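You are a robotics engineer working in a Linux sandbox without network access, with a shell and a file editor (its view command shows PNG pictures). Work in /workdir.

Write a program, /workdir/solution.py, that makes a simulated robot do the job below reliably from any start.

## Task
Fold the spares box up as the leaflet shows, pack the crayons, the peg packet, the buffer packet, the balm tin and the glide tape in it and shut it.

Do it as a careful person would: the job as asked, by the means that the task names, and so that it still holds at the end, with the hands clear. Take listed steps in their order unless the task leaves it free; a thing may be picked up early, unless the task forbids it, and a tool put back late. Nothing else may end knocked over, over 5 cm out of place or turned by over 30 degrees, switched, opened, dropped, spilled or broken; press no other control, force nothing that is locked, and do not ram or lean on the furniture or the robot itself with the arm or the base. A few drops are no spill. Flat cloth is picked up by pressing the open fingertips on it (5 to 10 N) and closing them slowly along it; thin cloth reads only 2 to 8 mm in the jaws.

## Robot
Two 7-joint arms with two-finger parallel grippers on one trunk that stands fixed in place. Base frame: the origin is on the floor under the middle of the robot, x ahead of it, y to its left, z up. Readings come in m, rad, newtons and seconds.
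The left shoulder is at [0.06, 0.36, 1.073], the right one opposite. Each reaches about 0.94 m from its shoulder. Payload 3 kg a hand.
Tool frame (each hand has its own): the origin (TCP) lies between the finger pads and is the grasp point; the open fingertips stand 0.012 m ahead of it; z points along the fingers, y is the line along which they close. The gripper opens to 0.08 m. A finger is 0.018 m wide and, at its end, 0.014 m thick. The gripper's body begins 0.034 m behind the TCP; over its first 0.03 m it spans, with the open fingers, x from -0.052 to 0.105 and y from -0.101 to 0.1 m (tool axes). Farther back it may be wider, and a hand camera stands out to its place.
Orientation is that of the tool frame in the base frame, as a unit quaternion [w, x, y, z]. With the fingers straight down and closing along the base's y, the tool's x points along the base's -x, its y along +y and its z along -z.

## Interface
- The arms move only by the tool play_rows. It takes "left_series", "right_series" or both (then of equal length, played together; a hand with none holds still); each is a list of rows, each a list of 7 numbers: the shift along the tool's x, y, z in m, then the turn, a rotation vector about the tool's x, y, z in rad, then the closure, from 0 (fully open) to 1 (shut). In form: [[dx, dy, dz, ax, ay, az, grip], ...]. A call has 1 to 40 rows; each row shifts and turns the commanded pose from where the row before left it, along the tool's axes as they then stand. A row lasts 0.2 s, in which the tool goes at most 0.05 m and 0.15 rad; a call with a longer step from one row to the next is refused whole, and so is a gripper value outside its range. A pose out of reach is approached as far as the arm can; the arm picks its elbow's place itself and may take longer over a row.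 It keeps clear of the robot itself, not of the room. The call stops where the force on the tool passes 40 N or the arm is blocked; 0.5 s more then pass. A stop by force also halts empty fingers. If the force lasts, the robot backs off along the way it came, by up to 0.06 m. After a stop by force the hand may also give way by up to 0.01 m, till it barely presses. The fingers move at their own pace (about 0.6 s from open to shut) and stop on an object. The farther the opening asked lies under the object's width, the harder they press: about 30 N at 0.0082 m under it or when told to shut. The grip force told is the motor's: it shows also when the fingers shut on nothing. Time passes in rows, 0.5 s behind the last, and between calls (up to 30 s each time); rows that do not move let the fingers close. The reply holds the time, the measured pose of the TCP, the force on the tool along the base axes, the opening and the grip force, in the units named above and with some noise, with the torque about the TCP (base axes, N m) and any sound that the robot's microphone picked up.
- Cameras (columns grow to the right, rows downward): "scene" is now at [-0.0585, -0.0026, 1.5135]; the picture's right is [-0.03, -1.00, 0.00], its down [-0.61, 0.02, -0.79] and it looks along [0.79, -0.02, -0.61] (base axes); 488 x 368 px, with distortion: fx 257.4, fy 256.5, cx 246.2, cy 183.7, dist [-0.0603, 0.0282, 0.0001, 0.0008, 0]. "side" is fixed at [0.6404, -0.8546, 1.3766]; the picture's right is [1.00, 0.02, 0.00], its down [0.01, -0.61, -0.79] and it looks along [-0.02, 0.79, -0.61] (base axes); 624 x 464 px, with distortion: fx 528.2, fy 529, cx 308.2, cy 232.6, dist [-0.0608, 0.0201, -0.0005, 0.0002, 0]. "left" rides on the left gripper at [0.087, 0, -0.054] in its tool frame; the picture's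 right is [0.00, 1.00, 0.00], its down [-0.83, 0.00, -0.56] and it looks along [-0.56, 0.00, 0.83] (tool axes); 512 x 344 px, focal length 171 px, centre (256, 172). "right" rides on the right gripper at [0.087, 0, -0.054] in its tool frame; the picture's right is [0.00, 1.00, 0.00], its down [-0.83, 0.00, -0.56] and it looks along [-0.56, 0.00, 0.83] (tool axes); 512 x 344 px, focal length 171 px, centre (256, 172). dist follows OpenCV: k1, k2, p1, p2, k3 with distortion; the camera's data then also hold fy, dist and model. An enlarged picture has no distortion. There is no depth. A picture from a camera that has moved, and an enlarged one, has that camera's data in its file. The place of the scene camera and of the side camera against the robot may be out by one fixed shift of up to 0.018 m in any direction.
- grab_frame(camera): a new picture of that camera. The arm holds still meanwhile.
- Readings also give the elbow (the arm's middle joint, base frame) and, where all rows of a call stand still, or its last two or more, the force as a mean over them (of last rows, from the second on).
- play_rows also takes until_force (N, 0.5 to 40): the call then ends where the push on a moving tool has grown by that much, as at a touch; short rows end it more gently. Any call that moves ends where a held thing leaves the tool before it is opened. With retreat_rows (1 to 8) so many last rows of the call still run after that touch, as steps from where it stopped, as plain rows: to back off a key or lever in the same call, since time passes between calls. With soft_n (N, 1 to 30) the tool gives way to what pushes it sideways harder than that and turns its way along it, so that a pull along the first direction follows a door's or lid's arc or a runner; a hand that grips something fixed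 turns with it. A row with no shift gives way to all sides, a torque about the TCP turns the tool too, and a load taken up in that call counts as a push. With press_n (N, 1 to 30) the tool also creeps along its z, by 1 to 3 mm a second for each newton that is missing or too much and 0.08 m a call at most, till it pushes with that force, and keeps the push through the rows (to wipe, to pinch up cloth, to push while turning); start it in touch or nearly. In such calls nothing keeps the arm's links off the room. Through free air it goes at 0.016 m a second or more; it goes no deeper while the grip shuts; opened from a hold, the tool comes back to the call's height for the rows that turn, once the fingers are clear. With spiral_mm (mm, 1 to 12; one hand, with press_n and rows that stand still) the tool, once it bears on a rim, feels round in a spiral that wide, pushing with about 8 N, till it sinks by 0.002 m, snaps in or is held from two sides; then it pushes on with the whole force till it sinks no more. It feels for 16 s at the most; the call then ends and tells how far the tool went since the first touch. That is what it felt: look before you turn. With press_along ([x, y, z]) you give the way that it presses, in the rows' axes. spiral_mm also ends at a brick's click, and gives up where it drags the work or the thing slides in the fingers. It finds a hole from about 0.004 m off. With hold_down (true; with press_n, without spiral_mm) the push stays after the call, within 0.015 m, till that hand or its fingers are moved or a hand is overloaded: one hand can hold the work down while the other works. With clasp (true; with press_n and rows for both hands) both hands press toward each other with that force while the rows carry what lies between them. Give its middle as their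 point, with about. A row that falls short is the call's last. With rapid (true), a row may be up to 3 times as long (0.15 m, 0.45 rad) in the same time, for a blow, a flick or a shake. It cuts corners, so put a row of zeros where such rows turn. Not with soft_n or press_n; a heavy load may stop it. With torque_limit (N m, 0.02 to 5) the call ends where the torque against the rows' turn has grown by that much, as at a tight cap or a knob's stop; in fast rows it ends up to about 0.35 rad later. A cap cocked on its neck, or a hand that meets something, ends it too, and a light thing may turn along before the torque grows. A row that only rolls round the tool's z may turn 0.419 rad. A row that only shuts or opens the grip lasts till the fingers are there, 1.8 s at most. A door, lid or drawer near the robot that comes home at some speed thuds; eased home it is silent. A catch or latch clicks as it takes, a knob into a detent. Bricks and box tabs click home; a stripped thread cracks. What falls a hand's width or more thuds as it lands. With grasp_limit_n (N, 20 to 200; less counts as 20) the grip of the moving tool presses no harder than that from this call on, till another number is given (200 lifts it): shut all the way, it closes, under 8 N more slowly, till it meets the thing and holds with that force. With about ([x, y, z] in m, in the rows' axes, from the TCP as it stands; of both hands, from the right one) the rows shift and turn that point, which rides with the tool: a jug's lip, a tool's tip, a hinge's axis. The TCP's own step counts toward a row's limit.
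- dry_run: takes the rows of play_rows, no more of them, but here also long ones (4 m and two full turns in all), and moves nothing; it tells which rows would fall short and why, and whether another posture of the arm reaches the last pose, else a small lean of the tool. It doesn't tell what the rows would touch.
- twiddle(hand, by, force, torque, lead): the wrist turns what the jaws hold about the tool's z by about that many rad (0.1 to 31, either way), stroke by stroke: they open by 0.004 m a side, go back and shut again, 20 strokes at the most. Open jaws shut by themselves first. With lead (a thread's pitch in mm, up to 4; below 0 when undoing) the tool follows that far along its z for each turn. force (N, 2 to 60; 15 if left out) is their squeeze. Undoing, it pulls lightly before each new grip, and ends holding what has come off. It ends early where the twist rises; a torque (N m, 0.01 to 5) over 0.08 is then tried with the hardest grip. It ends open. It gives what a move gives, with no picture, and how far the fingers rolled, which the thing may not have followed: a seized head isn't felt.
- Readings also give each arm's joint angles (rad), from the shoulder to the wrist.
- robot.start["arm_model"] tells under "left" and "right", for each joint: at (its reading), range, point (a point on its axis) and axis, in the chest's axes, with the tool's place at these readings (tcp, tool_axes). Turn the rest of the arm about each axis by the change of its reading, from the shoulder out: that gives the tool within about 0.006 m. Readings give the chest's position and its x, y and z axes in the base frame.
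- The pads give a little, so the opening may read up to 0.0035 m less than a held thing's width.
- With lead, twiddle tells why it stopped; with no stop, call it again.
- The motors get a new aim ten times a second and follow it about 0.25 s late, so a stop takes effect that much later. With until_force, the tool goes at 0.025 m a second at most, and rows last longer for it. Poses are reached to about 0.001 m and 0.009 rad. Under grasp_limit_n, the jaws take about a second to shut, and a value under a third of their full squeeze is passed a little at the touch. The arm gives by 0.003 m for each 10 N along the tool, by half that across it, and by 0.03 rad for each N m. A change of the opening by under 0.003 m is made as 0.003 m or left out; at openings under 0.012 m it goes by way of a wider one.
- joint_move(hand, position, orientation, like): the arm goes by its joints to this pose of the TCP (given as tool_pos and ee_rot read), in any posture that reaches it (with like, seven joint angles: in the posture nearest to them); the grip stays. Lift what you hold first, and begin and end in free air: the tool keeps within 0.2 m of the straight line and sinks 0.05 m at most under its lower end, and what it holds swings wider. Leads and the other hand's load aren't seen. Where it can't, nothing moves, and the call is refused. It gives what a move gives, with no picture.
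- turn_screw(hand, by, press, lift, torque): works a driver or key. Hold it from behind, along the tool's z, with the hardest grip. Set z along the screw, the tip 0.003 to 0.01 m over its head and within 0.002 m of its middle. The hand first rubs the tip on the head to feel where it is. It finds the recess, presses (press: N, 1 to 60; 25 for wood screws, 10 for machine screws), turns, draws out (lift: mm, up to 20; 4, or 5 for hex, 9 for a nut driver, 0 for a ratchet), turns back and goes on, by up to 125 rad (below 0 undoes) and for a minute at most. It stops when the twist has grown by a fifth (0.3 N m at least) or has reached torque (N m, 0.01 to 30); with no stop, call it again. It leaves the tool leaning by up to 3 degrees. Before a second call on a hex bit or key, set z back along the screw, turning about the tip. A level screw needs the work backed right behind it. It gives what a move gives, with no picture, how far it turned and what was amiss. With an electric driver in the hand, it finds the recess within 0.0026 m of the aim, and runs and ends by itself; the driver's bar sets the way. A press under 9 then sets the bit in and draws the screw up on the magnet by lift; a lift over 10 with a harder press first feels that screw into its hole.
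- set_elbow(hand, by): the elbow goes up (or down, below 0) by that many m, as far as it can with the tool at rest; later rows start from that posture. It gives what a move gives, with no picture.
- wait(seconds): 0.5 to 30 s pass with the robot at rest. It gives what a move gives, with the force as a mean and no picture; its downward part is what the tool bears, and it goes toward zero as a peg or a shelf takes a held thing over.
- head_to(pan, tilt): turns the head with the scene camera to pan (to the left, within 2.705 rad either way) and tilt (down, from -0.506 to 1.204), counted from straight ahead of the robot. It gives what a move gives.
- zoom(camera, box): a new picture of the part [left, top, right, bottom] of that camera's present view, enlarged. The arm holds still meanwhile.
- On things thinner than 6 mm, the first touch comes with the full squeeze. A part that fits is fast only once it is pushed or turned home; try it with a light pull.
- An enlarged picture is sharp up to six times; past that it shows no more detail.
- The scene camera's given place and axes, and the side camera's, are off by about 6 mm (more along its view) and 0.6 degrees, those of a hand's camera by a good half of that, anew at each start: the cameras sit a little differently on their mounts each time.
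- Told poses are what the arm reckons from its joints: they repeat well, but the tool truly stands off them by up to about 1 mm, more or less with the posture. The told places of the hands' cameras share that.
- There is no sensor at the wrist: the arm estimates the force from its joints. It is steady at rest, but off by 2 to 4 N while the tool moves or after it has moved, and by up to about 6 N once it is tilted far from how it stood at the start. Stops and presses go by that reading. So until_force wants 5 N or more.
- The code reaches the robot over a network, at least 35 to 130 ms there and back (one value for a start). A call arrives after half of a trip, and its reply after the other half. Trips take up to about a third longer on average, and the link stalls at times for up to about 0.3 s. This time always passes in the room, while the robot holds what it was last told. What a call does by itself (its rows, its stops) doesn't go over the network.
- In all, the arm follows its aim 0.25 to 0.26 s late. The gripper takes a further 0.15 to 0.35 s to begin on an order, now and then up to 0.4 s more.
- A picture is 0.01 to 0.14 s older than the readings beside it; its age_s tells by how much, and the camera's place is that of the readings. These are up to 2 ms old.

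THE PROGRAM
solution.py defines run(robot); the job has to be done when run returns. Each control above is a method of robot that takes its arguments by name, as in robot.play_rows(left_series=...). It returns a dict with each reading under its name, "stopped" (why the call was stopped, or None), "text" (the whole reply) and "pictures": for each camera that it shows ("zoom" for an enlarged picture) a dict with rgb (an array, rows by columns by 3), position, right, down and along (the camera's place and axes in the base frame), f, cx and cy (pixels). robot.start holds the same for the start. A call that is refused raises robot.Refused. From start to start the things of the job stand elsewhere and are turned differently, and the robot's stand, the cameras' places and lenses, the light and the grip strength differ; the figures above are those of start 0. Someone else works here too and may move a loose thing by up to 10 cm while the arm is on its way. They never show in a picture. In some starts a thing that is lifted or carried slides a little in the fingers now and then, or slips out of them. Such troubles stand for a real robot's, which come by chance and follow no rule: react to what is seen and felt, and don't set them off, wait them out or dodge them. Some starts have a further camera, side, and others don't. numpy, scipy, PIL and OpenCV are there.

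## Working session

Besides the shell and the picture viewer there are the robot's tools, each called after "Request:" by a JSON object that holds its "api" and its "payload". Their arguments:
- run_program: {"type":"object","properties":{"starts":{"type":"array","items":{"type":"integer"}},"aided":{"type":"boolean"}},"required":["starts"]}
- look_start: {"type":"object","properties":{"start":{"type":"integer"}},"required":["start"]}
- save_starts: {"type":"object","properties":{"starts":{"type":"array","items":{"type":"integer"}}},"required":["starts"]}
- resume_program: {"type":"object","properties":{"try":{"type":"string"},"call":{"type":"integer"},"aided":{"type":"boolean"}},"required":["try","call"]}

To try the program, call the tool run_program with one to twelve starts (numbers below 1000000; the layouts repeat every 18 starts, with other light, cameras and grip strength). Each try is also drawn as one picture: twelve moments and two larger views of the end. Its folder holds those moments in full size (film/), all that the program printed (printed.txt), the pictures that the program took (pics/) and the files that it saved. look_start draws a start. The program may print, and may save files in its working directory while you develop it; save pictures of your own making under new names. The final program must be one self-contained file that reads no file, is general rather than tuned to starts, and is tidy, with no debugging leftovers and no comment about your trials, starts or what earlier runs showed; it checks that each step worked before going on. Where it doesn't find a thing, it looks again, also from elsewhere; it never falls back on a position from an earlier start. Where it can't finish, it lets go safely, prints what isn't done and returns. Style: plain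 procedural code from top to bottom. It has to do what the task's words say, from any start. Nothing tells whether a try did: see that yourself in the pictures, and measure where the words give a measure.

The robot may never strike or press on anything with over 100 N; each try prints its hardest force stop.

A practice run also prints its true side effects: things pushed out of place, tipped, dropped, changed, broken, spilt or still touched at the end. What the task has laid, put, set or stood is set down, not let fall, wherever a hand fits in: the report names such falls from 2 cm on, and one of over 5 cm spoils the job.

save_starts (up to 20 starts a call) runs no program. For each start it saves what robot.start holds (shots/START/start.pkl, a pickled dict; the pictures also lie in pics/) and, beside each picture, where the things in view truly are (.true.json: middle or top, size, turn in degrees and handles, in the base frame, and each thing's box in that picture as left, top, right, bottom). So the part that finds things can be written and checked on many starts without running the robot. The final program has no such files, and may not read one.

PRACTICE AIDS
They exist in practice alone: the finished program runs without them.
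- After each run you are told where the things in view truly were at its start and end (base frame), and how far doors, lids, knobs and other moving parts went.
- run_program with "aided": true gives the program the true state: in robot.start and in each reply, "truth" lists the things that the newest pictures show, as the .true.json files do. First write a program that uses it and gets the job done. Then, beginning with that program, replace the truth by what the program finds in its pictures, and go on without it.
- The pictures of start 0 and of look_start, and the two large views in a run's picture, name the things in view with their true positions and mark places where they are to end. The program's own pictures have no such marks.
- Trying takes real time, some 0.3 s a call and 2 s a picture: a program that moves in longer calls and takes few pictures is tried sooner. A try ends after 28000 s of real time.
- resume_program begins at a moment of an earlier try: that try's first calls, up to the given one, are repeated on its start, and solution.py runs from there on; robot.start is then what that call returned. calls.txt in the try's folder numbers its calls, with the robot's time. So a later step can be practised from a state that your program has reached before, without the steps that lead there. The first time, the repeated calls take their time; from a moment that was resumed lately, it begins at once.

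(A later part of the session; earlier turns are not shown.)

```bash
cd /workdir; ls; wc -l src/*.py; cat src/a_head.py src/b_move.py
```

```text
B
L
M
N
R
col.py
kin.py
lib0.py
lib1.py
lib2.py
mont.py
ops.py
pics
runs
shots
solution.py
src
start0
vis.py
w
   80 src/a_head.py
  163 src/b_move.py
  355 src/c_see.py
  320 src/d_fold.py
   95 src/dev.py
  222 src/e_pack.py
 1235 total
"""Fold the spares box up, pack the five things in it and shut it.

Lengths are in mm, angles in degrees. A pose is [x, y, z, lean in x, lean in y, yaw, opening].
Box points are (X, Y, height over the table) from the middle of its floor: X away from the robot,
Y toward the lid. Folded card springs back, so each crease is bent well past its final angle.
"""
import cv2
import numpy as np
from scipy.ndimage import map_coordinates
from scipy.optimize import least_squares, minimize
from scipy.spatial.transform import Rotation

HANDS = ('left', 'right')
OTHER = {'left': 'right', 'right': 'left'}
SIDE = {'left': 1, 'right': -1}
PARK = {'left': [450, 350, 1000, 0, 0, 0, 0], 'right': [450, -420, 1000, 0, 0, 0, 0]}
MOUNT = {hand: [f'{hand} {k}' for k in ('dx', 'dy', 'dz', 'rx', 'ry', 'rz')] for hand in HANDS}


def across(*half):
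    """The outline that is made of these corners and their mirror images."""
    return [*half, *[(-x, y) for x, y in half[::-1]]]


# The flat blank. Name: the panel that it hangs on, and its outline, which begins with the crease.
PANELS = {
    'floor': (None, across((96.3, -86.5), (96.3, 86.5))),
    'front wall': ('floor', [(-97.3, -86.5), (97.3, -86.5), (97.3, -137.7), (-97.3, -137.7)]),
    'wall top': ('front wall', [(-93.6, -137.7), (93.6, -137.7), (93.3, -144.5), (-93.3, -144.5)]),
    'inner wall': ('wall top', [(-93.3, -144.5), (93.3, -144.5), (90.3, -192.8), (-90.3, -192.8)]),
    'back wall': ('floor', [(-96, 86.5), (96, 86.5), (96, 137.6), (-96, 137.6)]),
    'lid': ('back wall', [(-92.3, 137.6), (92.3, 137.6), (92.3, 300.5), (-92.3, 300.5)]),
    'flap': ('lid', [(-87, 300.5), (87, 300.5), (75, 344.2), (-75, 344.2)]),
}
for end, s in (('near', -1), ('far', 1)):
    PANELS[f'{end} side'] = ('floor', [(s * x, y) for x, y in ((96.3, -83), (96.3, 83), (146.8, 83), (146.8, -83))])
    PANELS[f'{end} wing'] = ('lid', [(s * x, y) for x, y in (
        (92.3, 145.5), (92.3, 295), (134.5, 279), (134.5, 193), (122, 167), (107, 151))])
    for wall, e in (('front', -1), ('back', 1)):
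        PANELS[f'{end} {wall} ear'] = (f'{end} side', [(s * x, e * y) for x, y in (
            (99, 83), (145, 83), (145, 122), (135, 142.3), (99, 142.3))])
# The panels that stay square once the inner wall has clicked into the floor.
LOCKED = {'front wall': 89.5, 'wall top': 80.5, 'inner wall': 99, 'near side': 90, 'far side': 90,
          'near front ear': 89.6, 'far front ear': 89.6}

# Name: size, whether it is round, hues (degrees), least saturation, then its place in the box:
# X and Y of its middle, the hand's yaw there, and how far along the thing from its middle it is gripped.
THINGS = {
    'crayons': ((85, 30, 18), False, (8, 29), 0.42, (-39, 56, 0, 18)),
    'peg packet': ((55, 38, 20), False, (205, 250), 0.38, (40, 54, 0, -17)),
    'buffer packet': ((62, 42, 18), False, (-20, 8), 0.42, (0, -24, 90, 0)),
    'balm tin': ((53, 53, 21), True, (100, 158), 0.30, (-55, -15, 0, 0)),
    'glide tape': ((52, 52, 19), True, (40, 62), 0.64, (55, -16, 0, 0)),
}
WOOD = np.array([1.15, 1.04, 0.81])  # the table's red, green and blue, on which pictures are balanced

arm = {}    # the robot, its last reply, and the pose that each hand was last sent to
world = {}  # the box's place and creases, the table's height and edge, the errors of the camera mounts


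class Failed(Exception):
    """A step did not work."""


def sin(a):
    return np.sin(np.radians(a))


def cos(a):
    return np.cos(np.radians(a))


def rotation(vector):
    return Rotation.from_rotvec(vector, degrees=True).as_matrix()


def unit(v):
    return v / np.linalg.norm(v, axis=-1, keepdims=True)


# ---------------------------------------------------------------- moving

def tool_axes(q):
    return rotation([q[4], -q[3], 0]) @ rotation([0, 0, q[5]]) @ np.diag([-1, 1, -1])


def measured(hand):
    reply = arm['reply']
    axes = Rotation.from_quat(np.roll(reply[hand + '_ee_rot'], -1)).as_matrix()
    aside = max(np.hypot(*axes[:2, 2]), 1e-9)
    lean = axes[:2, 2] / aside * np.degrees(np.arctan2(aside, -axes[2, 2]))
    spin = tool_axes([0, 0, 0, *lean, 0]).T @ axes
    near = arm[hand][5]
    yaw = near + (180 - np.degrees(np.arctan2(spin[1, 0], spin[0, 0])) - near) % 360 - 180
    return np.array([*1000 * np.array(reply[hand + '_tool_pos']), *lean, yaw, 1000 * reply[hand + '_width']])


def force(hand):
    return np.array(arm['reply'][hand + '_ft_force'])


def shifted(q, x=0, y=0, z=0, opening=None):
    return np.array([q[0] + x, q[1] + y, q[2] + z, *q[3:6], q[6] if opening is None else opening], float)


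def play(ways, step=30, **options):
    """Take each hand through its list of poses, with at most `step` mm and 8 degrees a row."""
    ways = {hand: np.vstack([arm[hand], way]) for hand, way in ways.items()}
    legs = np.diff(list(ways.values()), axis=1)
    counts = np.maximum(np.linalg.norm(legs[..., :3], axis=2) / step, np.linalg.norm(legs[..., 3:6], axis=2) / 8)
    counts = np.maximum(np.ceil(counts.max(axis=0) - 1e-6), 1).astype(int)
    rows = {hand: [] for hand in ways}
    for hand, way in ways.items():
        for begin, finish, count in zip(way, way[1:], counts):
            poses = np.linspace(begin, finish, count + 1)
            for a, b in zip(poses, poses[1:]):
                back = tool_axes(a).T
                turn = Rotation.from_matrix(back @ tool_axes(b)).as_rotvec()
                rows[hand].append(np.r_[back @ (b - a)[:3] / 1000, turn, np.clip(1 - b[6] / 80, 0, 1)].tolist())
    short = False
    for i in range(0, counts.sum(), 40):
        reply = arm['reply'] = arm['robot'].play_rows(**{h + '_series': rows[h][i:i + 40] for h in ways}, **options)
        arm['clicks'] += reply['text'].count('click')
        short = short or 'out of reach' in reply['text'] or 'would meet' in reply['text']
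        if reply['stopped']:
            break
    for hand, way in ways.items():
        arm[hand] = way[-1].copy()
    if reply['stopped'] or short:
        missed = max(np.linalg.norm((measured(hand) - arm[hand])[:3]) for hand in ways)
        for hand in HANDS if reply['stopped'] else ways:
            arm[hand][:6] = measured(hand)[:6]
        if 'until_force' not in options and (reply['stopped'] or missed > 8):
            raise Failed(reply['stopped'] or 'a pose is out of reach')


def go(hand, *poses, **options):
    play({hand: poses}, **options)


def grip(hand, opening, **options):
    go(hand, shifted(arm[hand], opening=opening), **options)


def wait(seconds):
    arm['reply'] = arm['robot'].wait(seconds=seconds)


def rise(hand, height=900):
    if arm[hand][2] < height - 20:
        go(hand, shifted(arm[hand], z=height - arm[hand][2]), step=40)


def hover(hand, q, height=900):
    """Go through free air to the place over pose q, in a posture with the elbow up and room in all joints."""
    rise(hand, height)
    if abs(q[6] - arm[hand][6]) > 2:
        grip(hand, q[6])
    q = shifted(q, z=max(height - q[2], 0))
    wrist = q[:3] - 200 * tool_axes(q)[:, 2]
    inward = np.arctan2(360 - SIDE[hand] * wrist[1], wrist[0] - 60)
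    roll = np.clip(inward + SIDE[hand] * np.radians(q[5]), -3.6, 2.0)
    try:
        arm['reply'] = arm['robot'].joint_move(
            hand=hand, position=(q[:3] / 1000).tolist(), like=[float(inward), 0.2, 0, 2, 0, 1, float(roll)],
            orientation=np.roll(Rotation.from_matrix(tool_axes(q)).as_quat(), 1).tolist())
    except arm['robot'].Refused:
        go(hand, q, step=40)
        return
    arm[hand] = q
    if arm['reply']['stopped']:
        arm[hand][:6] = measured(hand)[:6]
        raise Failed(arm['reply']['stopped'])


def park(hand):
    if np.linalg.norm((arm[hand] - PARK[hand])[:6]) > 10:
        hover(hand, shifted(PARK[hand], opening=arm[hand][6]))


def box_axes():
    return rotation([0, 0, world['yaw']])


def at(point, lean=(0, 0), yaw=0, opening=0, part=(0, 0, 12)):
    """The pose that brings this part of the tool (at first the middle of its tip) to a box point."""
    q = np.array([0, 0, 0, *box_axes()[:2, :2] @ lean, yaw + world['yaw'], opening])
    q[:3] = [world['x'], world['y'], world['table']] + box_axes() @ point - tool_axes(q) @ part
    return q


def lowest_at(point, lean, yaw, opening=0):
    """As `at`, but the fingers' lowest corner has the point's height."""
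    q = at(point, lean, yaw, opening)
    return shifted(q, z=np.abs(tool_axes(q)[2, :2]) @ [9, opening / 2 + 14])


def bearing(crease, outward, angle, radius, lean, yaw):
    """The pose of shut fingers that bear on a panel's outer face, `radius` from its crease."""
    along = np.array([*cos(angle) * np.array(outward), sin(angle)])
    normal = np.array([*sin(angle) * np.array(outward), -cos(angle)])
    into = -tool_axes(at(crease, lean, yaw)).T @ box_axes() @ normal
    corner = [9, 14] * np.clip(4 * into[:2], -1, 1)
    return at(crease + radius * along + 1.5 * normal, lean, yaw, 0, (*corner, 12))


def hold(hand, spot, lean, yaw, opening=56, push=22, top=3):
    """Press the card down with the fingertips, and leave the hand so."""
    def over(height):
        return lowest_at([*spot, top + height], lean, yaw, opening)

    approach(hand, over(130))
    go(hand, over(60), over(12), step=40)
    go(hand, over(3), step=4)
    idle = force(hand)
    sag = np.r_[unit(over(0)[:2] - [60, 360 * SIDE[hand]]) / 4, 1]
    go(hand, shifted(over(0), *-7 * sag), step=4)
    for _ in range(2):
        felt = force(hand) - idle
        deeper = np.clip((push - felt[2]) / 2.6, -4, 4)
        go(hand, shifted(arm[hand], *np.r_[np.clip(felt[:2] / 5, -2, 2), 0] - deeper * sag), step=4)


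def crease_for(hand, normal, seconds=8):
    """Make up for the arm's give against a panel with this outward normal, and let the crease set."""
    goal, normal = arm[hand][:3].copy(), box_axes() @ normal
    for _ in range(3):
        if np.linalg.norm(force(hand)) < 20:
            go(hand, shifted(arm[hand], *normal * np.clip((goal - measured(hand)[:3]) @ normal, -5, 5)), step=3)
    wait(seconds)


def back_off():
    """Draw both hands out of the card, wherever they are."""
    arm.update({hand: measured(hand) for hand in HANDS})
    low = [hand for hand in HANDS if arm[hand][2] < 880]
    for hand in sorted(low, key=lambda h: force(h)[2]):
        grip(hand, min(arm[hand][6] + 14, 80), until_force=40)
        go(hand, shifted(arm[hand], *-55 * tool_axes(arm[hand])[:, 2]), step=10, until_force=30)
    for hand in sorted(low, key=lambda h: np.hypot(*arm[h][3:5])):
        go(hand, shifted(arm[hand], y=30 * SIDE[hand], z=930 - arm[hand][2]), until_force=30)
```

```bash
cd /workdir; cat src/c_see.py
```

```text
# ---------------------------------------------------------------- seeing

def outline_marks():
    """Points along the rims of all panels: panel number, place, outward normal, and whether the rim is cut."""
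    marks = []
    for number, (name, (_, corners)) in enumerate(PANELS.items()):
        corners = np.array(corners, float)
        creases = [np.array(c[:2], float) for n, (parent, c) in PANELS.items() if parent and name in (n, parent)]
        for a, b in zip(corners, np.roll(corners, -1, axis=0)):
            along, length = unit(b - a), np.linalg.norm(b - a)
            normal = along[::-1] * [1, -1]
            normal *= np.sign(normal @ (a - corners.mean(axis=0)))
            cut = not any(np.abs((crease - a) @ normal).max() < 0.5 for crease in creases)
            marks += [(number, *a + d * along, 0, *normal, 0, cut) for d in np.arange(4, length - 3, 4)]
    marks = np.array(marks)
    return marks[:, 0].astype(int), marks[:, 1:4], marks[:, 4:7], marks[:, 7] > 0


MARK_PANEL, MARK_PLACE, MARK_NORMAL, MARK_CUT = outline_marks()


def panel_frames(state):
    """For each panel the turn and shift that take it from the flat blank to where it stands."""
    frames = {}
    for name, (parent, corners) in PANELS.items():
        if parent is None:
            frames[name] = rotation([0, 0, state['yaw']]), np.array([state['x'], state['y'], state['table'] + 1.5])
            continue
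        a, b, c = np.c_[corners[:3], np.zeros(3)]
        fold = rotation(unit(b - a) * np.sign(np.cross(b - a, c - a)[2]) * state[name])
        turn, shift = frames[parent]
        frames[name] = turn @ fold, shift + turn @ (a - fold @ a)
    return np.array([f[0] for f in frames.values()]), np.array([f[1] for f in frames.values()])


def picture(hand):
    """A picture of the hand's camera, with a measure of teal that is naught on wood, grey and black."""
    view = dict(arm['robot'].grab_frame(camera=hand)['pictures'][hand], hand=hand)
    return analysed(view)


def analysed(view):
    view['smooth'] = cv2.GaussianBlur(np.asarray(view['rgb'], np.float32), (0, 0), 0.7)
    red, green, blue = cv2.split(view['smooth'])
    view['teal'] = 3 * green - 2 * red - blue
    view['purity'] = np.where((blue > red) & (blue > 0.7 * green), view['teal'] / (green + 8), 0)
    return view


def camera(view, state):
    axes = np.array([view['right'], view['down'], view['along']])
    error = np.array([state[k] for k in MOUNT[view['hand']]])
    return 1000 * np.array(view['position']) + error[:3] @ axes, rotation(error[3:]) @ axes


def project(view, state, points):
    eye, axes = camera(view, state)
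    local = (points - eye) @ axes.T
    return local[..., :2] / np.maximum(local[..., 2:], 1) * view['f'] + [view['cx'], view['cy']]


def sample(image, pixels, outside=np.nan):
    return map_coordinates(image, [pixels[..., 1], pixels[..., 0]], order=1, cval=outside)


def rim_points(view, state, frames):
    """Where the teal ends at each mark, the way out of the panel as the camera sees it, and the rim's seen width."""
    turns, shifts = frames[0][MARK_PANEL], frames[1][MARK_PANEL]
    points = np.einsum('nij,nj->ni', turns, MARK_PLACE) + shifts
    normal, face = np.einsum('nij,nj->ni', turns, MARK_NORMAL), turns[:, :, 2]
    toward = unit(camera(view, state)[0] - points)
    facing, edge_on = (toward * face).sum(1, keepdims=True), (toward * normal).sum(1, keepdims=True)
    out = unit(normal * np.abs(facing) - face * np.sign(facing) * edge_on)
    points += 1.5 * np.where(MARK_CUT[:, None], face * np.sign(facing), out)
    return points, out, np.abs(facing[:, 0]), 3 * edge_on[:, 0]


def covered(eye, points, frames):
    """For each point and each panel: how far the panel lies before it on the line of sight (NaN if off that line)."""
    ahead = []
    for turn, shift, (_, corners) in zip(*frames, PANELS.values()):
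        begin, ray = (eye - shift) @ turn, (points - eye) @ turn
        part = -begin[2] / np.where(np.abs(ray[:, 2]) < 1e-6, 1e-6, ray[:, 2])
        offset = (begin + part[:, None] * ray)[:, None, :2] - corners
        edges = np.roll(corners, -1, axis=0) - corners
        sides = edges[:, 0] * offset[..., 1] - edges[:, 1] * offset[..., 0]
        inside = ((sides > 0).all(axis=1) | (sides < 0).all(axis=1)) & (part > 0)
        ahead.append(np.where(inside, (1 - part) * np.linalg.norm(ray, axis=1), np.nan))
    return np.array(ahead).T


def visible_rims(view, state):
    """The marks at which this camera should see teal end: their numbers, pixels and outward directions."""
    frames, eye = panel_frames(state), camera(view, state)[0]
    points, out, facing, rim = rim_points(view, state, frames)
    hidden = (covered(eye, points - 2 * out, frames) > 2.5).any(axis=1)
    backed = np.isfinite(covered(eye, points - 4 * out, frames)).any(axis=1)
    clear = np.isnan(covered(eye, points + 4 * out, frames)).all(axis=1)
    pixels = project(view, state, points)
    along = np.cross(out, unit(eye - points))
    way = unit(project(view, state, points + along) - pixels)[:, ::-1] * [1, -1]
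    way *= np.sign(((project(view, state, points + out) - pixels) * way).sum(axis=1))[:, None]
    framed = ((pixels > 6) & (pixels < np.array(view['teal'].shape[::-1]) - 7)).all(axis=1)
    numbers = np.flatnonzero(framed & ~hidden & backed & (clear | MARK_CUT & (rim > 2)))
    return numbers, pixels[numbers], way[numbers]


def find_rims(view, state, reach):
    """The visible marks, whether teal ends within `reach` pixels of each, where it does, and the outward way."""
    numbers, pixels, way = visible_rims(view, state)
    steps = np.arange(-reach - 2, reach + 2.1, 0.5)
    line = pixels[:, None] + steps[:, None] * way[:, None]
    teal, purity = sample(view['teal'], line), sample(view['purity'], line)
    drop = np.nan_to_num(teal[:, 2:-6] - teal[:, 6:-2])
    inner, outer = np.fmax(purity[:, :-8], purity[:, 2:-6]), np.fmin(purity[:, 8:], purity[:, 6:-2])
    merit = drop * ((inner > 0.5) & (outer < 0.72 * inner) & (drop > 8)) / (1 + (steps[4:-4] / reach) ** 2)
    rows, best = np.arange(len(numbers)), merit.argmax(axis=1)
    middle = np.clip(best, 1, drop.shape[1] - 2)
    before, peak, after = (drop[rows, middle + k] for k in (-1, 0, 1))
    offset = steps[4 + middle] + np.clip(0.25 * (after - before) / np.maximum(2 * peak - before - after, 0.1), -1, 1)
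    return numbers, merit[rows, best] > 0, pixels + offset[:, None] * way, way


def fit(views, spread, reaches=(8, 5, 3, 2)):
    """Refine the values of `world` that are named in `spread` (name: how far it may be out) on the card's rims."""
    names = list(spread)
    guess, sigma = np.array([world[k] for k in names]), np.array(list(spread.values()))

    def misfit(values):
        state = {**world, **dict(zip(names, values))}
        frames = panel_frames(state)
        return np.concatenate([(values - guess) / sigma] + [
            ((project(view, state, rim_points(view, state, frames)[0][numbers]) - pixels) * way).sum(axis=1)[found]
            for view, (numbers, found, pixels, way) in zip(views, rims)])

    for reach in reaches:
        rims = [find_rims(view, world, reach) for view in views]
        best = least_squares(misfit, [world[k] for k in names], loss='cauchy', f_scale=reach / 4, max_nfev=15)
        world.update(zip(names, best.x))


def support(views, state, names=tuple(PANELS)):
    """How many of these panels' marks are seen where they should be, and how many should be seen."""
    wanted = [list(PANELS).index(name) for name in names]
    rims = [find_rims(view, state, 1.5) for view in views]
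    found = np.concatenate([found[np.isin(MARK_PANEL[numbers], wanted)] for numbers, found, _, _ in rims])
    return found.sum(), max(len(found), 1)


def search_box(views, span, turn):
    """Try places up to `span` mm and `turn` degrees from the one believed, and take the best."""
    steps = np.arange(-span, span + 1, 7)
    grid = np.array([(x, y, 0) for x in steps for y in steps])
    centre, best = np.array([world['x'], world['y'], 0]), (-np.inf,)
    for yaw in world['yaw'] + np.arange(-turn, turn + 1, 4):
        state, score = {**world, 'yaw': yaw}, 0
        for view in views:
            numbers = visible_rims(view, state)[0][::4]
            points, out = (v[numbers] for v in rim_points(view, state, panel_frames(state))[:2])
            teal = (view['purity'] > 0.5).astype(np.float32)
            for offset in (-7, 7):
                pixels = project(view, state, points + offset * out + grid[:, None])
                score = score - np.sign(offset) * sample(teal, pixels, 0.5).sum(axis=1) / max(len(numbers), 1)
        best = max(best, (score.max(), *(centre + grid[score.argmax()])[:2], yaw))
    world.update(x=best[1], y=best[2], yaw=best[3])


def viewpoints(raised=0):
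    """A picture from each hand, from over the two ends of the box."""
    for hand in HANDS[::-1]:
        rise(hand)
    for hand, y in (('right', -140), ('left', 240)):
        hover(hand, [min(world['x'], 620) + 50, world['y'] + y, world['table'] + 220 + raised, -12, 0, 0, 80])
    return [picture(hand) for hand in HANDS]


def survey(*moved):
    """Find the box again, and the angles of the named creases, which may be anywhere."""
    for raised in (0, 50):
        views = viewpoints(raised)
        if locate(views, moved):
            return views
    raise Failed('the box is not seen as it should be')


def stray_area(views, state):
    """How many pixels are teal where the box should not be, or not teal where it should be."""
    frames, total = panel_frames(state), 0
    for view in views:
        drawn = np.zeros(view['purity'].shape, np.uint8)
        for turn, shift, (_, corners) in zip(*frames, PANELS.values()):
            cv2.fillConvexPoly(drawn, project(view, state, corners @ turn.T[:2] + shift).round().astype(np.int32), 1)
        total += np.count_nonzero(drawn != (view['purity'] > 0.5))
    return total


def search_crease(views, name):
    """Try all angles of a crease, and take the best."""
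    carried = [name] + [n for n, (parent, _) in PANELS.items() if parent == name]

    def merit(angle):
        found, expected = support(views, {**world, name: angle}, carried)
        return found - 0.4 * expected - stray_area(views, {**world, name: angle}) / 40 - abs(angle - world[name]) / 15

    world[name] = max(np.arange(-9, 130, 3.0), key=merit)


def locate(views, moved=()):
    """Fit the box to these views; search farther round if they don't bear the fit out."""
    place = {'x': 20, 'y': 20, 'yaw': 10}
    believed = dict(world)
    for span in (0, 126):
        if span:
            search_box(views, span, 32)
        fit(views, place, (8, 5, 3))
        for name in moved * len(moved):
            search_crease(views, name)
        fast = LOCKED if world['latched'] else ('wall top', 'inner wall')
        standing = [name for name in PANELS if (abs(world[name]) > 10 or name in moved) and name not in fast]
        fit(views, {**place, **{name: 3 for name in standing}}, (3, 2, 2))
        found, expected = support(views, world)
        if found > 0.65 * expected:
            return True
        world.update(believed)
    return False


def approach(hand, q):
    """Go to the place over pose q, and make sure from there that the box is still where it was seen."""
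    hover(hand, q)
    check_box(hand)


def check_box(hand):
    found, expected = support([picture(hand)], world)
    if expected > 60 and found < 0.3 * expected:
        raise Failed('the box is not where it was')


def calibrate():
    """Find the flat blank, and from several views of it the errors of the two camera mounts."""
    views = viewpoints(30)
    search_box(views, 210, 44)
    fit(views, {'x': 20, 'y': 20, 'yaw': 10})
    middle, table = world['y'] + 75, world['table']
    for hand in HANDS:
        park(OTHER[hand])
        s = SIDE[hand]
        for q in ([660, middle, table + 170, -15, 0, 0], [640, middle + 40 * s, table + 230, 0, 15 * s, -90 * s],
                  [640, middle, table + 200, 15, 0, -170 * s], [670, middle + 130 * s, table + 130, -8, 0, 0]):
            hover(hand, [*q, 80], table + 120)
            views.append(picture(hand))
    mounts = {key: 3 if k < 3 else 0.3 for hand in HANDS for k, key in enumerate(MOUNT[hand])}
    fit(views, {'x': 20, 'y': 20, 'yaw': 10, **mounts}, (10, 6, 3, 2, 2))
    if any(found < 0.55 * expected for found, expected in (support([view], world) for view in views)):
        raise Failed('the views of the blank do not agree')


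def find_edge(views):
    """The table's near edge: its x abreast of the box, and its turn."""
    xs, ys = np.arange(400, 720.0), world['y'] + np.arange(-330, 480, 6.0)
    ground = np.stack([*np.meshgrid(xs, ys), np.full((len(ys), len(xs)), world['table'])], axis=-1)
    points = []
    for view in views:
        red, _, blue = (sample(c, project(view, world, ground)) for c in cv2.split(view['smooth']))
        wood = np.nan_to_num(red - blue)
        step = cv2.filter2D(wood, -1, np.r_[-np.ones(8), 0, np.ones(8)][None] / 8)
        best = step.argmax(axis=1)
        rows = np.arange(len(ys))
        good = (step[rows, best] > 20) & (np.abs(red - blue)[rows, np.maximum(best - 8, 0)] < 25)
        points += list(zip(xs[best[good]], ys[good] - world['y']))
    if len(points) < 40:
        raise Failed("the table's edge is not seen")
    x, y = np.array(points).T
    line = least_squares(lambda p: p[0] + p[1] * y / 100 - x, [np.median(x), 0], loss='cauchy').x
    world.update({'edge': line[0], 'edge y': world['y'], 'edge turn': -np.degrees(np.arctan(line[1] / 100))})


def prism(name, x, y, yaw, foot):
    """The corners of a thing that lies at this place."""
    size, round_ = THINGS[name][:2]
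    turns = np.arange(0, 360, 15)
    ring = np.c_[cos(turns), sin(turns)] if round_ else np.array([(1, 1), (1, -1), (-1, -1), (-1, 1)])
    ring = ring * size[:2] / 2 @ rotation([0, 0, yaw])[:2, :2].T + [x, y]
    return np.vstack([np.c_[ring, np.full(len(ring), z)] for z in (foot, foot + size[2])])


def colours(view, name):
    """Masks of a picture: the thing's own colour, what would suit the thing or its label, and what is unlike wood."""
    ground = [(x, y, world['table']) for x in range(580, 900, 10) for y in range(-560, 560, 10)]
    wood = np.array([sample(c, project(view, world, np.array(ground))) for c in cv2.split(view['smooth'])]).T
    wood = np.median(wood[wood[:, 0] > 1.12 * wood[:, 2]], axis=0)
    balanced = np.float32(view['smooth'] * WOOD * wood.mean() / wood)
    hue, saturation, value = cv2.split(cv2.cvtColor(balanced / 255, cv2.COLOR_RGB2HSV))
    (first, last), least = THINGS[name][2:4]
    off_hue = np.abs((hue - (first + last) / 2 + 180) % 360 - 180) - (last - first) / 2
    own = (off_hue < 0) & (saturation > least) & (value > 0.1)
    card = (hue > 160) & (hue < 202) & (saturation > 0.3)
    suits = own | ~card & ((off_hue < 35) | (saturation < 0.3) & (value > 0.2))
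    tint = (balanced + 3) / (balanced.mean(axis=2, keepdims=True) + 3)
    unlike = np.clip(2 * np.linalg.norm(tint - WOOD, axis=2) / np.linalg.norm(WOOD - 1) - 0.7, own, 1)
    return own, np.float32(suits), np.float32(unlike)


def contrast(view, mask, corners, blur=1):
    """How much higher the mask is just inside the outline of these corners than just outside it."""
    hull = cv2.convexHull(project(view, world, corners).astype(np.float32))[:, 0]
    edges = np.roll(hull, -1, axis=0) - hull
    rim = hull + np.linspace(0.06, 0.94, 8)[:, None, None] * edges
    out = unit(edges)[:, ::-1] * [1, -1]
    reach = blur * np.sqrt(cv2.contourArea(hull)) * np.array([0.025, 0.06, 0.13])[:, None, None, None] * out
    step = sample(mask, rim - reach, 0.5) - sample(mask, rim + reach, 0.5)
    return np.average(step.mean(axis=(0, 1)), weights=np.linalg.norm(edges, axis=1))


def in_box_frame(points):
    return (np.array(points)[..., :2] - [world['x'], world['y']]) @ rotation([0, 0, world['yaw']])[:2, :2]


def foot_at(spot):
    """The height of what a thing lies on: the card or the table."""
    X, Y = in_box_frame(spot)
    return world['table'] + (3 if abs(X) < 96 and -86 < Y < 300 else 0)


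def find_thing(view, name):
    """The x, y and yaw of a thing, from the outline that fits best round a patch of its colour; None if it isn't seen."""
    size, round_ = THINGS[name][:2]
    own, suits, unlike_wood = colours(view, name)
    count, blobs = cv2.connectedComponents(cv2.dilate(own.astype(np.uint8), np.ones((5, 5), np.uint8)))
    eye, axes = camera(view, world)
    patches, found = [], []
    for k in range(1, count):
        pixels = np.argwhere(own & (blobs == k))[:, ::-1]
        ray = np.r_[(pixels.mean(axis=0) - [view['cx'], view['cy']]) / view['f'], 1] @ axes
        depth = (world['table'] + size[2] - eye[2]) / min(ray[2], -1e-3)
        spot, area = eye + depth * ray, len(pixels) * (depth / view['f']) ** 2
        if depth < 600 and 430 < spot[0] < 1060 and 30 < area < 6000:
            patches.append((area, *spot[:2]))
    for _, *spot in sorted(patches)[-6:]:
        foot = foot_at(spot)
        mask = suits if foot > world['table'] else suits * unlike_wood

        def misfit(p, blur=1):
            return -contrast(view, mask, prism(name, *p, foot), blur)

        steps = np.arange(-5, 6) * size[0] / 10
        tries = [(spot[0] + x, spot[1] + y, yaw) for x in steps for y in steps for yaw in range(0, 1 if round_ else 180, 20)]
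        for guess in sorted(tries, key=lambda p: misfit(p, 2))[:3]:
            simplex = guess + np.vstack([np.zeros(3), np.diag([4, 4, 8])])
            best = minimize(misfit, guess, method='Nelder-Mead', options={'initial_simplex': simplex, 'xatol': 0.1})
            found.append((best.fun, *best.x))
    return np.array(min(found)[1:]) if found and min(found)[0] < -0.48 else None
```

```bash
cd /workdir; cat src/d_fold.py
```

```text
# ---------------------------------------------------------------- folding

def work(what, action, inside, moved, done):
    """Do a step with the box this far inside the table's edge and look at it, up to four times, till it is done."""
    for _ in range(4):
        if done():
            return
        try:
            if inside:
                slide(inside)
            action()
        except Failed as why:
            print(f'Broke off while {what}: {why}')
            back_off()
        survey(*moved)
    if not done():
        raise Failed(f'{what} did not work')


def overhang():
    """How far the middle of the box's floor is inside the table's edge."""
    return world['x'] - world['edge'] + (world['y'] - world['edge y']) * np.tan(np.radians(world['edge turn']))


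def free_lane():
    """The y for the box at which both ends of the blank are clear of the things on the table."""
    low, high = -200, -20
    for name, spot in world['things'].items():
        x, y, _ = prism(name, *spot, 0).T
        if x.min() < world['x'] + 110 and spot[1] < world['y']:
            low = max(low, y.max() + 196)
        elif x.min() < world['x'] + 90:
            high = min(high, y.min() - 345)
    return np.clip(-120, low + 20, high - 20) if high - low > 40 else (low + high) / 2


def aim_box(inside):
    world.update(y=world['lane'], yaw=world['edge turn'])
    world['x'] -= overhang() - inside


def drag_blank(inside):
    """Slide the flat blank with the fingertips of both hands."""
    def both(height):
        return {'left': [lowest_at([0, 220, height], (0, -10), -90)], 'right': [lowest_at([0, -40, height], (0, 10), 90)]}

    for hand in HANDS:
        approach(hand, both(130)[hand][0])
    play(both(60))
    play(both(12))
    play(both(-2), step=4)
    aim_box(inside - 0.08 * (overhang() - inside))
    play(both(-2), step=8)
    play(both(6), step=4)
    play(both(80))


def lead_box(inside):
    """Slide the box by its far side, which stands."""
    def pinch(opening):
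        side = world['far side']
        return at([96.3 + 38 * cos(side), 35, 1.5 + 38 * sin(side)], (side - 90, 0), 90, opening, (0, 0, 0))

    park('left')
    approach('right', pinch(36))
    go('right', shifted(pinch(36), z=60), step=40)
    go('right', pinch(36), step=12)
    grip('right', 0, grasp_limit_n=20)
    aim_box(inside)
    go('right', pinch(0), step=8)
    grip('right', 30)


def slide(inside):
    """Bring the box into its lane, square to the table's edge and this far inside it."""
    for _ in range(4):
        errors = overhang() - inside, world['y'] - world['lane'], world['yaw'] - world['edge turn']
        if (np.abs(errors) < [8, 15, 3.5]).all():
            return
        (lead_box if world['far side'] > 70 else drag_blank)(inside)
        survey()
    raise Failed('the box does not slide into place')


def start_far_creases():
    """Hold the far panels down and tip the rest of the blank up, so that they stand off the table afterwards."""
    def under(angle, radius=244, height=0):
        return at([96 - radius * cos(angle), -20, radius * sin(angle) + height], (28, 14), 0, 0, (-9, 0, -6))

    park('right')
    hold('left', (118, 131), (0, 0), -180, 80, push=26)
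    approach('right', at([-180, -20, 140]))
    go('right', at([-180, -20, 50], (10, 5)), under(0, 274, -10), under(0, 244, -10), step=25)
    go('right', *map(under, np.linspace(0, 54, 12)), step=10)
    wait(5)
    go('right', *map(under, np.linspace(54, 24, 5)), step=10)
    go('left', shifted(arm['left'], z=16), step=4)
    rise('left')
    go('right', *map(under, np.linspace(24, 0, 5)), under(0, 244, -10), step=8)
    go('right', under(0, 274, -10), at([-180, -20, 50], (10, 5)), at([-180, -20, 140]))
    world['far side'] = world['far wing'] = 24


def fold_far(name, hand, crease, width, top, lean, yaw):
    """Take a raised far panel by its rim with the side of the fingers, and bend it over."""
    def pose(angle):
        if angle >= 80:
            return bearing(crease, (1, 0), angle, width - 11, lean, yaw)
        rim = crease + width * np.array([cos(angle), 0, sin(angle)]) + 1.5 * np.array([sin(angle), 0, -cos(angle)])
        return at(rim - [0.04 * (80 - angle), 0, 0], lean, yaw, 0, (-9, 0, 12 - min(14, rim[2] - 6)))

    first = np.clip(world[name] - 10, 14, 60)
    outside = shifted(pose(first), x=12)
    approach(hand, outside)
    go(hand, shifted(outside, z=60), shifted(outside, z=10), step=40)
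    go(hand, outside, *map(pose, [first, *(a for a in range(20, 80, 10) if a > first)]), step=4)
    go(hand, *map(pose, [90, 100, *np.linspace(110, top, 5)]), step=5)
    crease_for(hand, [sin(top), 0, -cos(top)])
    go(hand, *map(pose, [*np.linspace(top, 85, 5), 70]), step=8)
    go(hand, shifted(arm[hand], x=8))
    rise(hand)
    world[name] = 0.59 * top


def fold_near(name, hand, crease, width, top, lean, holder):
    """Bend a panel that stands over the table's edge up from below."""
    def pose(angle):
        return bearing(crease, (-1, 0), angle, width - 11, lean, 0)

    outside = shifted(pose(-25), x=-40)
    approach(hand, outside)
    go(hand, outside, step=40)
    hold(*holder)
    go(hand, pose(-25), *map(pose, np.linspace(-10, top, 13)), step=6)
    crease_for(hand, [-sin(top), 0, -cos(top)])
    go(hand, *map(pose, np.linspace(top, 60, 6)), step=8)
    rise(holder[0])
    go(holder[0], shifted(arm[holder[0]], y=90 * SIDE[holder[0]], z=50))
    go(hand, shifted(arm[hand], x=-20))
    rise(hand)
    world[name] = 0.59 * top


def fold_far_side():
    park('right')
    hold('left', (-15, 35), (15, 0), 0, 70)
    fold_far('far side', 'right', np.array([96, -30, 1.5]), 51.5, 152, (-8, 15), 180)
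    world['far front ear'] = world['far back ear'] = -17


def fold_near_side():
    park('right')
    fold_near('near side', 'left', np.array([-96, 30, 1.5]), 51.5, 152, (48, -10), ('right', (28, -30), (6, 0), 180, 70, 23))
    world['near front ear'] = world['near back ear'] = -19


def fold_far_wing():
    park('left')
    hold('right', (-15, 208), (15, 0), 0, 70)
    fold_far('far wing', 'left', np.array([92, 255, 1.5]), 42, 157, (-8, -15), -180)


def fold_near_wing():
    hover('left', at([20, 330, 200], (0, 0), -180))
    fold_near('near wing', 'right', np.array([-92, 216, 1.5]), 42, 157, (46, 12), ('left', (24, 262), (4, -10), -180, 50))


def fold_ear(hand, end, wall):
    """Pinch an ear from above and turn it about its crease."""
    s, e, name = 1 if end == 'far' else -1, 1 if wall == 'back' else -1, f'{end} {wall} ear'
    side = max(world[f'{end} side'], 88)
    upward, inward = np.array([s * cos(side), 0, sin(side)]), np.array([-s * sin(side), 0, cos(side)])
    flip = -180 if name == 'near back ear' else 0

    def pose(angle, opening=0):
        point = [s * 96.3, e * 83, 1.5] + 36 * upward + 44 * (np.array([0, e * cos(angle), 0]) + inward * sin(angle))
        return at(point, (s * (side - 90), 0), s * e * (angle - 90) + flip, opening, (0, 0, 0))

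    first = max(world[name], -5)
    approach(hand, pose(first))
    go(hand, shifted(pose(first, 44), z=70), step=40)
    go(hand, pose(first, 44), step=12)
    grip(hand, 0, grasp_limit_n=20)
    if measured(hand)[6] < 0.5:
        raise Failed('the ear is not in the jaws')
    go(hand, *map(pose, np.linspace(first, 150, 22)[1:]), step=8)
    wait(8)
    go(hand, *map(pose, np.linspace(150, 88, 9)[1:]), step=8)
    grip(hand, 24)
    rise(hand)
    world[name] = 87


def fold_ears(wall):
    hand, holder = HANDS[::-1] if wall == 'front' else HANDS
    park(hand)
    hold(holder, (8, 200 if wall == 'front' else -165), (0, -15 * SIDE[holder]), -90 * SIDE[holder])
    for end in ('far', 'near') if wall == 'front' else ('near', 'far'):
        if world[f'{end} {wall} ear'] < 80:
            fold_ear(hand, end, wall)


def start_front_wall():
    """Lift the front panels by the corner that stands over the table's edge."""
    def pose(angle):
        return bearing(np.array([-84, -86.5, 1.5]), (0, -1), angle, 98, (20, 40), 90)

    park('right')
    hold('left', (-5, 35), (0, 0), 0, 60)
    outside = shifted(pose(-7), x=-25, y=-12)
    approach('right', outside)
    go('right', shifted(outside, z=60), outside, step=30)
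    go('right', pose(-7), step=6)
    go('right', *map(pose, np.linspace(5, 90, 9)), step=8)
    wait(4)
    go('right', *map(pose, np.linspace(80, 30, 5)), step=12)
    go('right', shifted(arm['right'], y=-25))
    world['front wall'] = 46


def astride(height, lean=0, gap=34, opening=None, Y=-88.5):
    """Jaws either side of the front wall, with the outer fingertip at this height."""
    return shifted(at([0, Y, height], (0, lean), 0, gap, (0, -gap / 2, 12)), opening=opening)


def roll_front_wall():
    """Stand the front wall up, roll the inner wall over the ears, and press its tabs into their slots."""
    def pushing(angle, height, radius):
        point = [0, -86.5 - radius * cos(angle) - 1.5 * sin(angle), height + radius * sin(angle) - 1.5 * cos(angle)]
        return at(point, (0, 12), 0, 34, (0, 31, 12))

    park('right')
    hold('left', (0, 85), (0, -10), -90, 80, push=18, top=49)
    rolled_before = world['inner wall'] > 30
    outside = astride(32, 12, 74, Y=-133) if rolled_before else shifted(pushing(35, 1.5, 92), y=-20)
    approach('right', outside)
    go('right', shifted(outside, z=60), outside, step=30, grasp_limit_n=24)
    if rolled_before:
        go('right', astride(34, 12, 66, Y=-112), astride(42, 12, 50), *[astride(44, 12)] * 3, step=4)
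    else:
        go('right', *[pushing(a, 1.5, 92) for a in (40, 55, 70, 85)], step=8)
        go('right', *[pushing(a, 53, 42) for a in (100, 110, 125, 135, 145, 155, 165, 175)], step=6)
    world.update({'front wall': 50, 'wall top': 56, 'inner wall': 60})
    go('right', astride(42, 10), astride(30, 5), astride(18), astride(12), step=3)
    seat_tabs()
    go('left', shifted(arm['left'], y=-12), step=3)
    go('left', shifted(arm['left'], z=20), step=4)
    go('right', *[astride(12, 0, 9.5, 30)] * 4, until_force=40)
    go('right', astride(70, 0, 9.5, 30), step=10)


def seat_tabs():
    """Rocking the shut jaws walks the tabs over the floor and into their slots; a push then clicks them home."""
    def nudge(*poses, **options):
        go('right', *poses, **{'until_force': 40, **options})
        if arm['reply']['stopped']:
            go('left', holder, step=2, until_force=30)

    holder, arm['clicks'] = arm['left'].copy(), 0
    for gap in (28, 22, 16):
        nudge(*[astride(11, 0, gap)] * 3)
    for stroke in range(18):
        gap = max(measured('right')[6] - 4, 9.5)
        nudge(astride(11, 0, gap, 0), astride(14, 7, gap, 0), astride(11, 0, gap, 0), grasp_limit_n=24 if stroke < 9 else 32)
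        if measured('right')[6] > 10.2:
            continue
        nudge(*[astride(height, lean, 9.5, 0) for height, lean in ((14, 7), (12, 0), (14, -11), (12, 0))])
        for height in range(7, -10, -2):
            if arm['clicks'] < 2 and force('right')[2] < 28 + stroke / 3:
                nudge(astride(height, 0, 9.5, 0), step=2, until_force=25)
        if arm['clicks'] > 1:
            world.update(LOCKED, latched=True)
            return
        nudge(astride(12, 0, 9.5, 0), *[astride(12, 0, 9.5, 15)] * 4, step=4)
        nudge(*[astride(12, 0, 9.5, 0)] * 3)


def fold_flap():
    """Crease the flap to less than square: its spring against the inner wall is what keeps the lid shut."""
    crease, top = np.array([-overhang() - 21, 300.5, 1.5]), 139

    def pose(angle):
        if angle >= 68:
            return bearing(crease, (0, 1), angle, 33, (0, -17), -90)
        rim = crease + 44 * np.array([0, cos(angle), sin(angle)]) + 1.5 * np.array([0, sin(angle), -cos(angle)])
        return at(rim - [0, 0.04 * (80 - angle), 0], (0, -17), -90, 0, (-9, 0, -1))

    park('left')
    hold('right', (8, 182), (0, 10), 90)
    outside = shifted(pose(0), y=15, z=-3)
    approach('left', outside)
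    go('left', shifted(outside, z=30))
    go('left', outside, shifted(pose(0), z=-3), *map(pose, (0, 10, 20, 30)), step=4)
    go('left', *map(pose, [40, 50, 60, 80, 90, 100, *np.linspace(110, top, 4)]), step=5)
    crease_for('left', [0, sin(top), -cos(top)])
    go('left', *map(pose, np.linspace(top, 70, 6)), step=8)
    go('left', shifted(arm['left'], y=10))
    world['flap'] = 0.59 * top


def work_ears(wall):
    ears = [f'near {wall} ear', f'far {wall} ear']
    work(f'folding the {wall} ears', lambda: fold_ears(wall), 80, ears, lambda: min(world[ear] for ear in ears) >= 80)


def fold_box():
    work('starting the far creases', start_far_creases, 80, ['far side', 'far wing'],
         lambda: min(world['far side'], world['far wing']) > 16)
    work('folding the far side', fold_far_side, 80, ['far side'], lambda: world['far side'] > 78)
    work('folding the near side', fold_near_side, 80, ['near side'], lambda: world['near side'] > 78)
    work_ears('front')
    work_ears('back')
    work('lifting the front wall', start_front_wall, 54, ['front wall'], lambda: world['front wall'] > 30)
    work('rolling the front wall in', roll_front_wall, 54, ['front wall'], lambda: world['latched'] and world['front wall'] > 80)
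    work_ears('back')
    work('folding the far wing', fold_far_wing, 75, ['far wing'], lambda: world['far wing'] > 84)
    work('folding the near wing', fold_near_wing, 75, ['near wing'], lambda: world['near wing'] > 84)
    work('folding the flap', fold_flap, 42, ['flap'], lambda: world['flap'] > 60)
```

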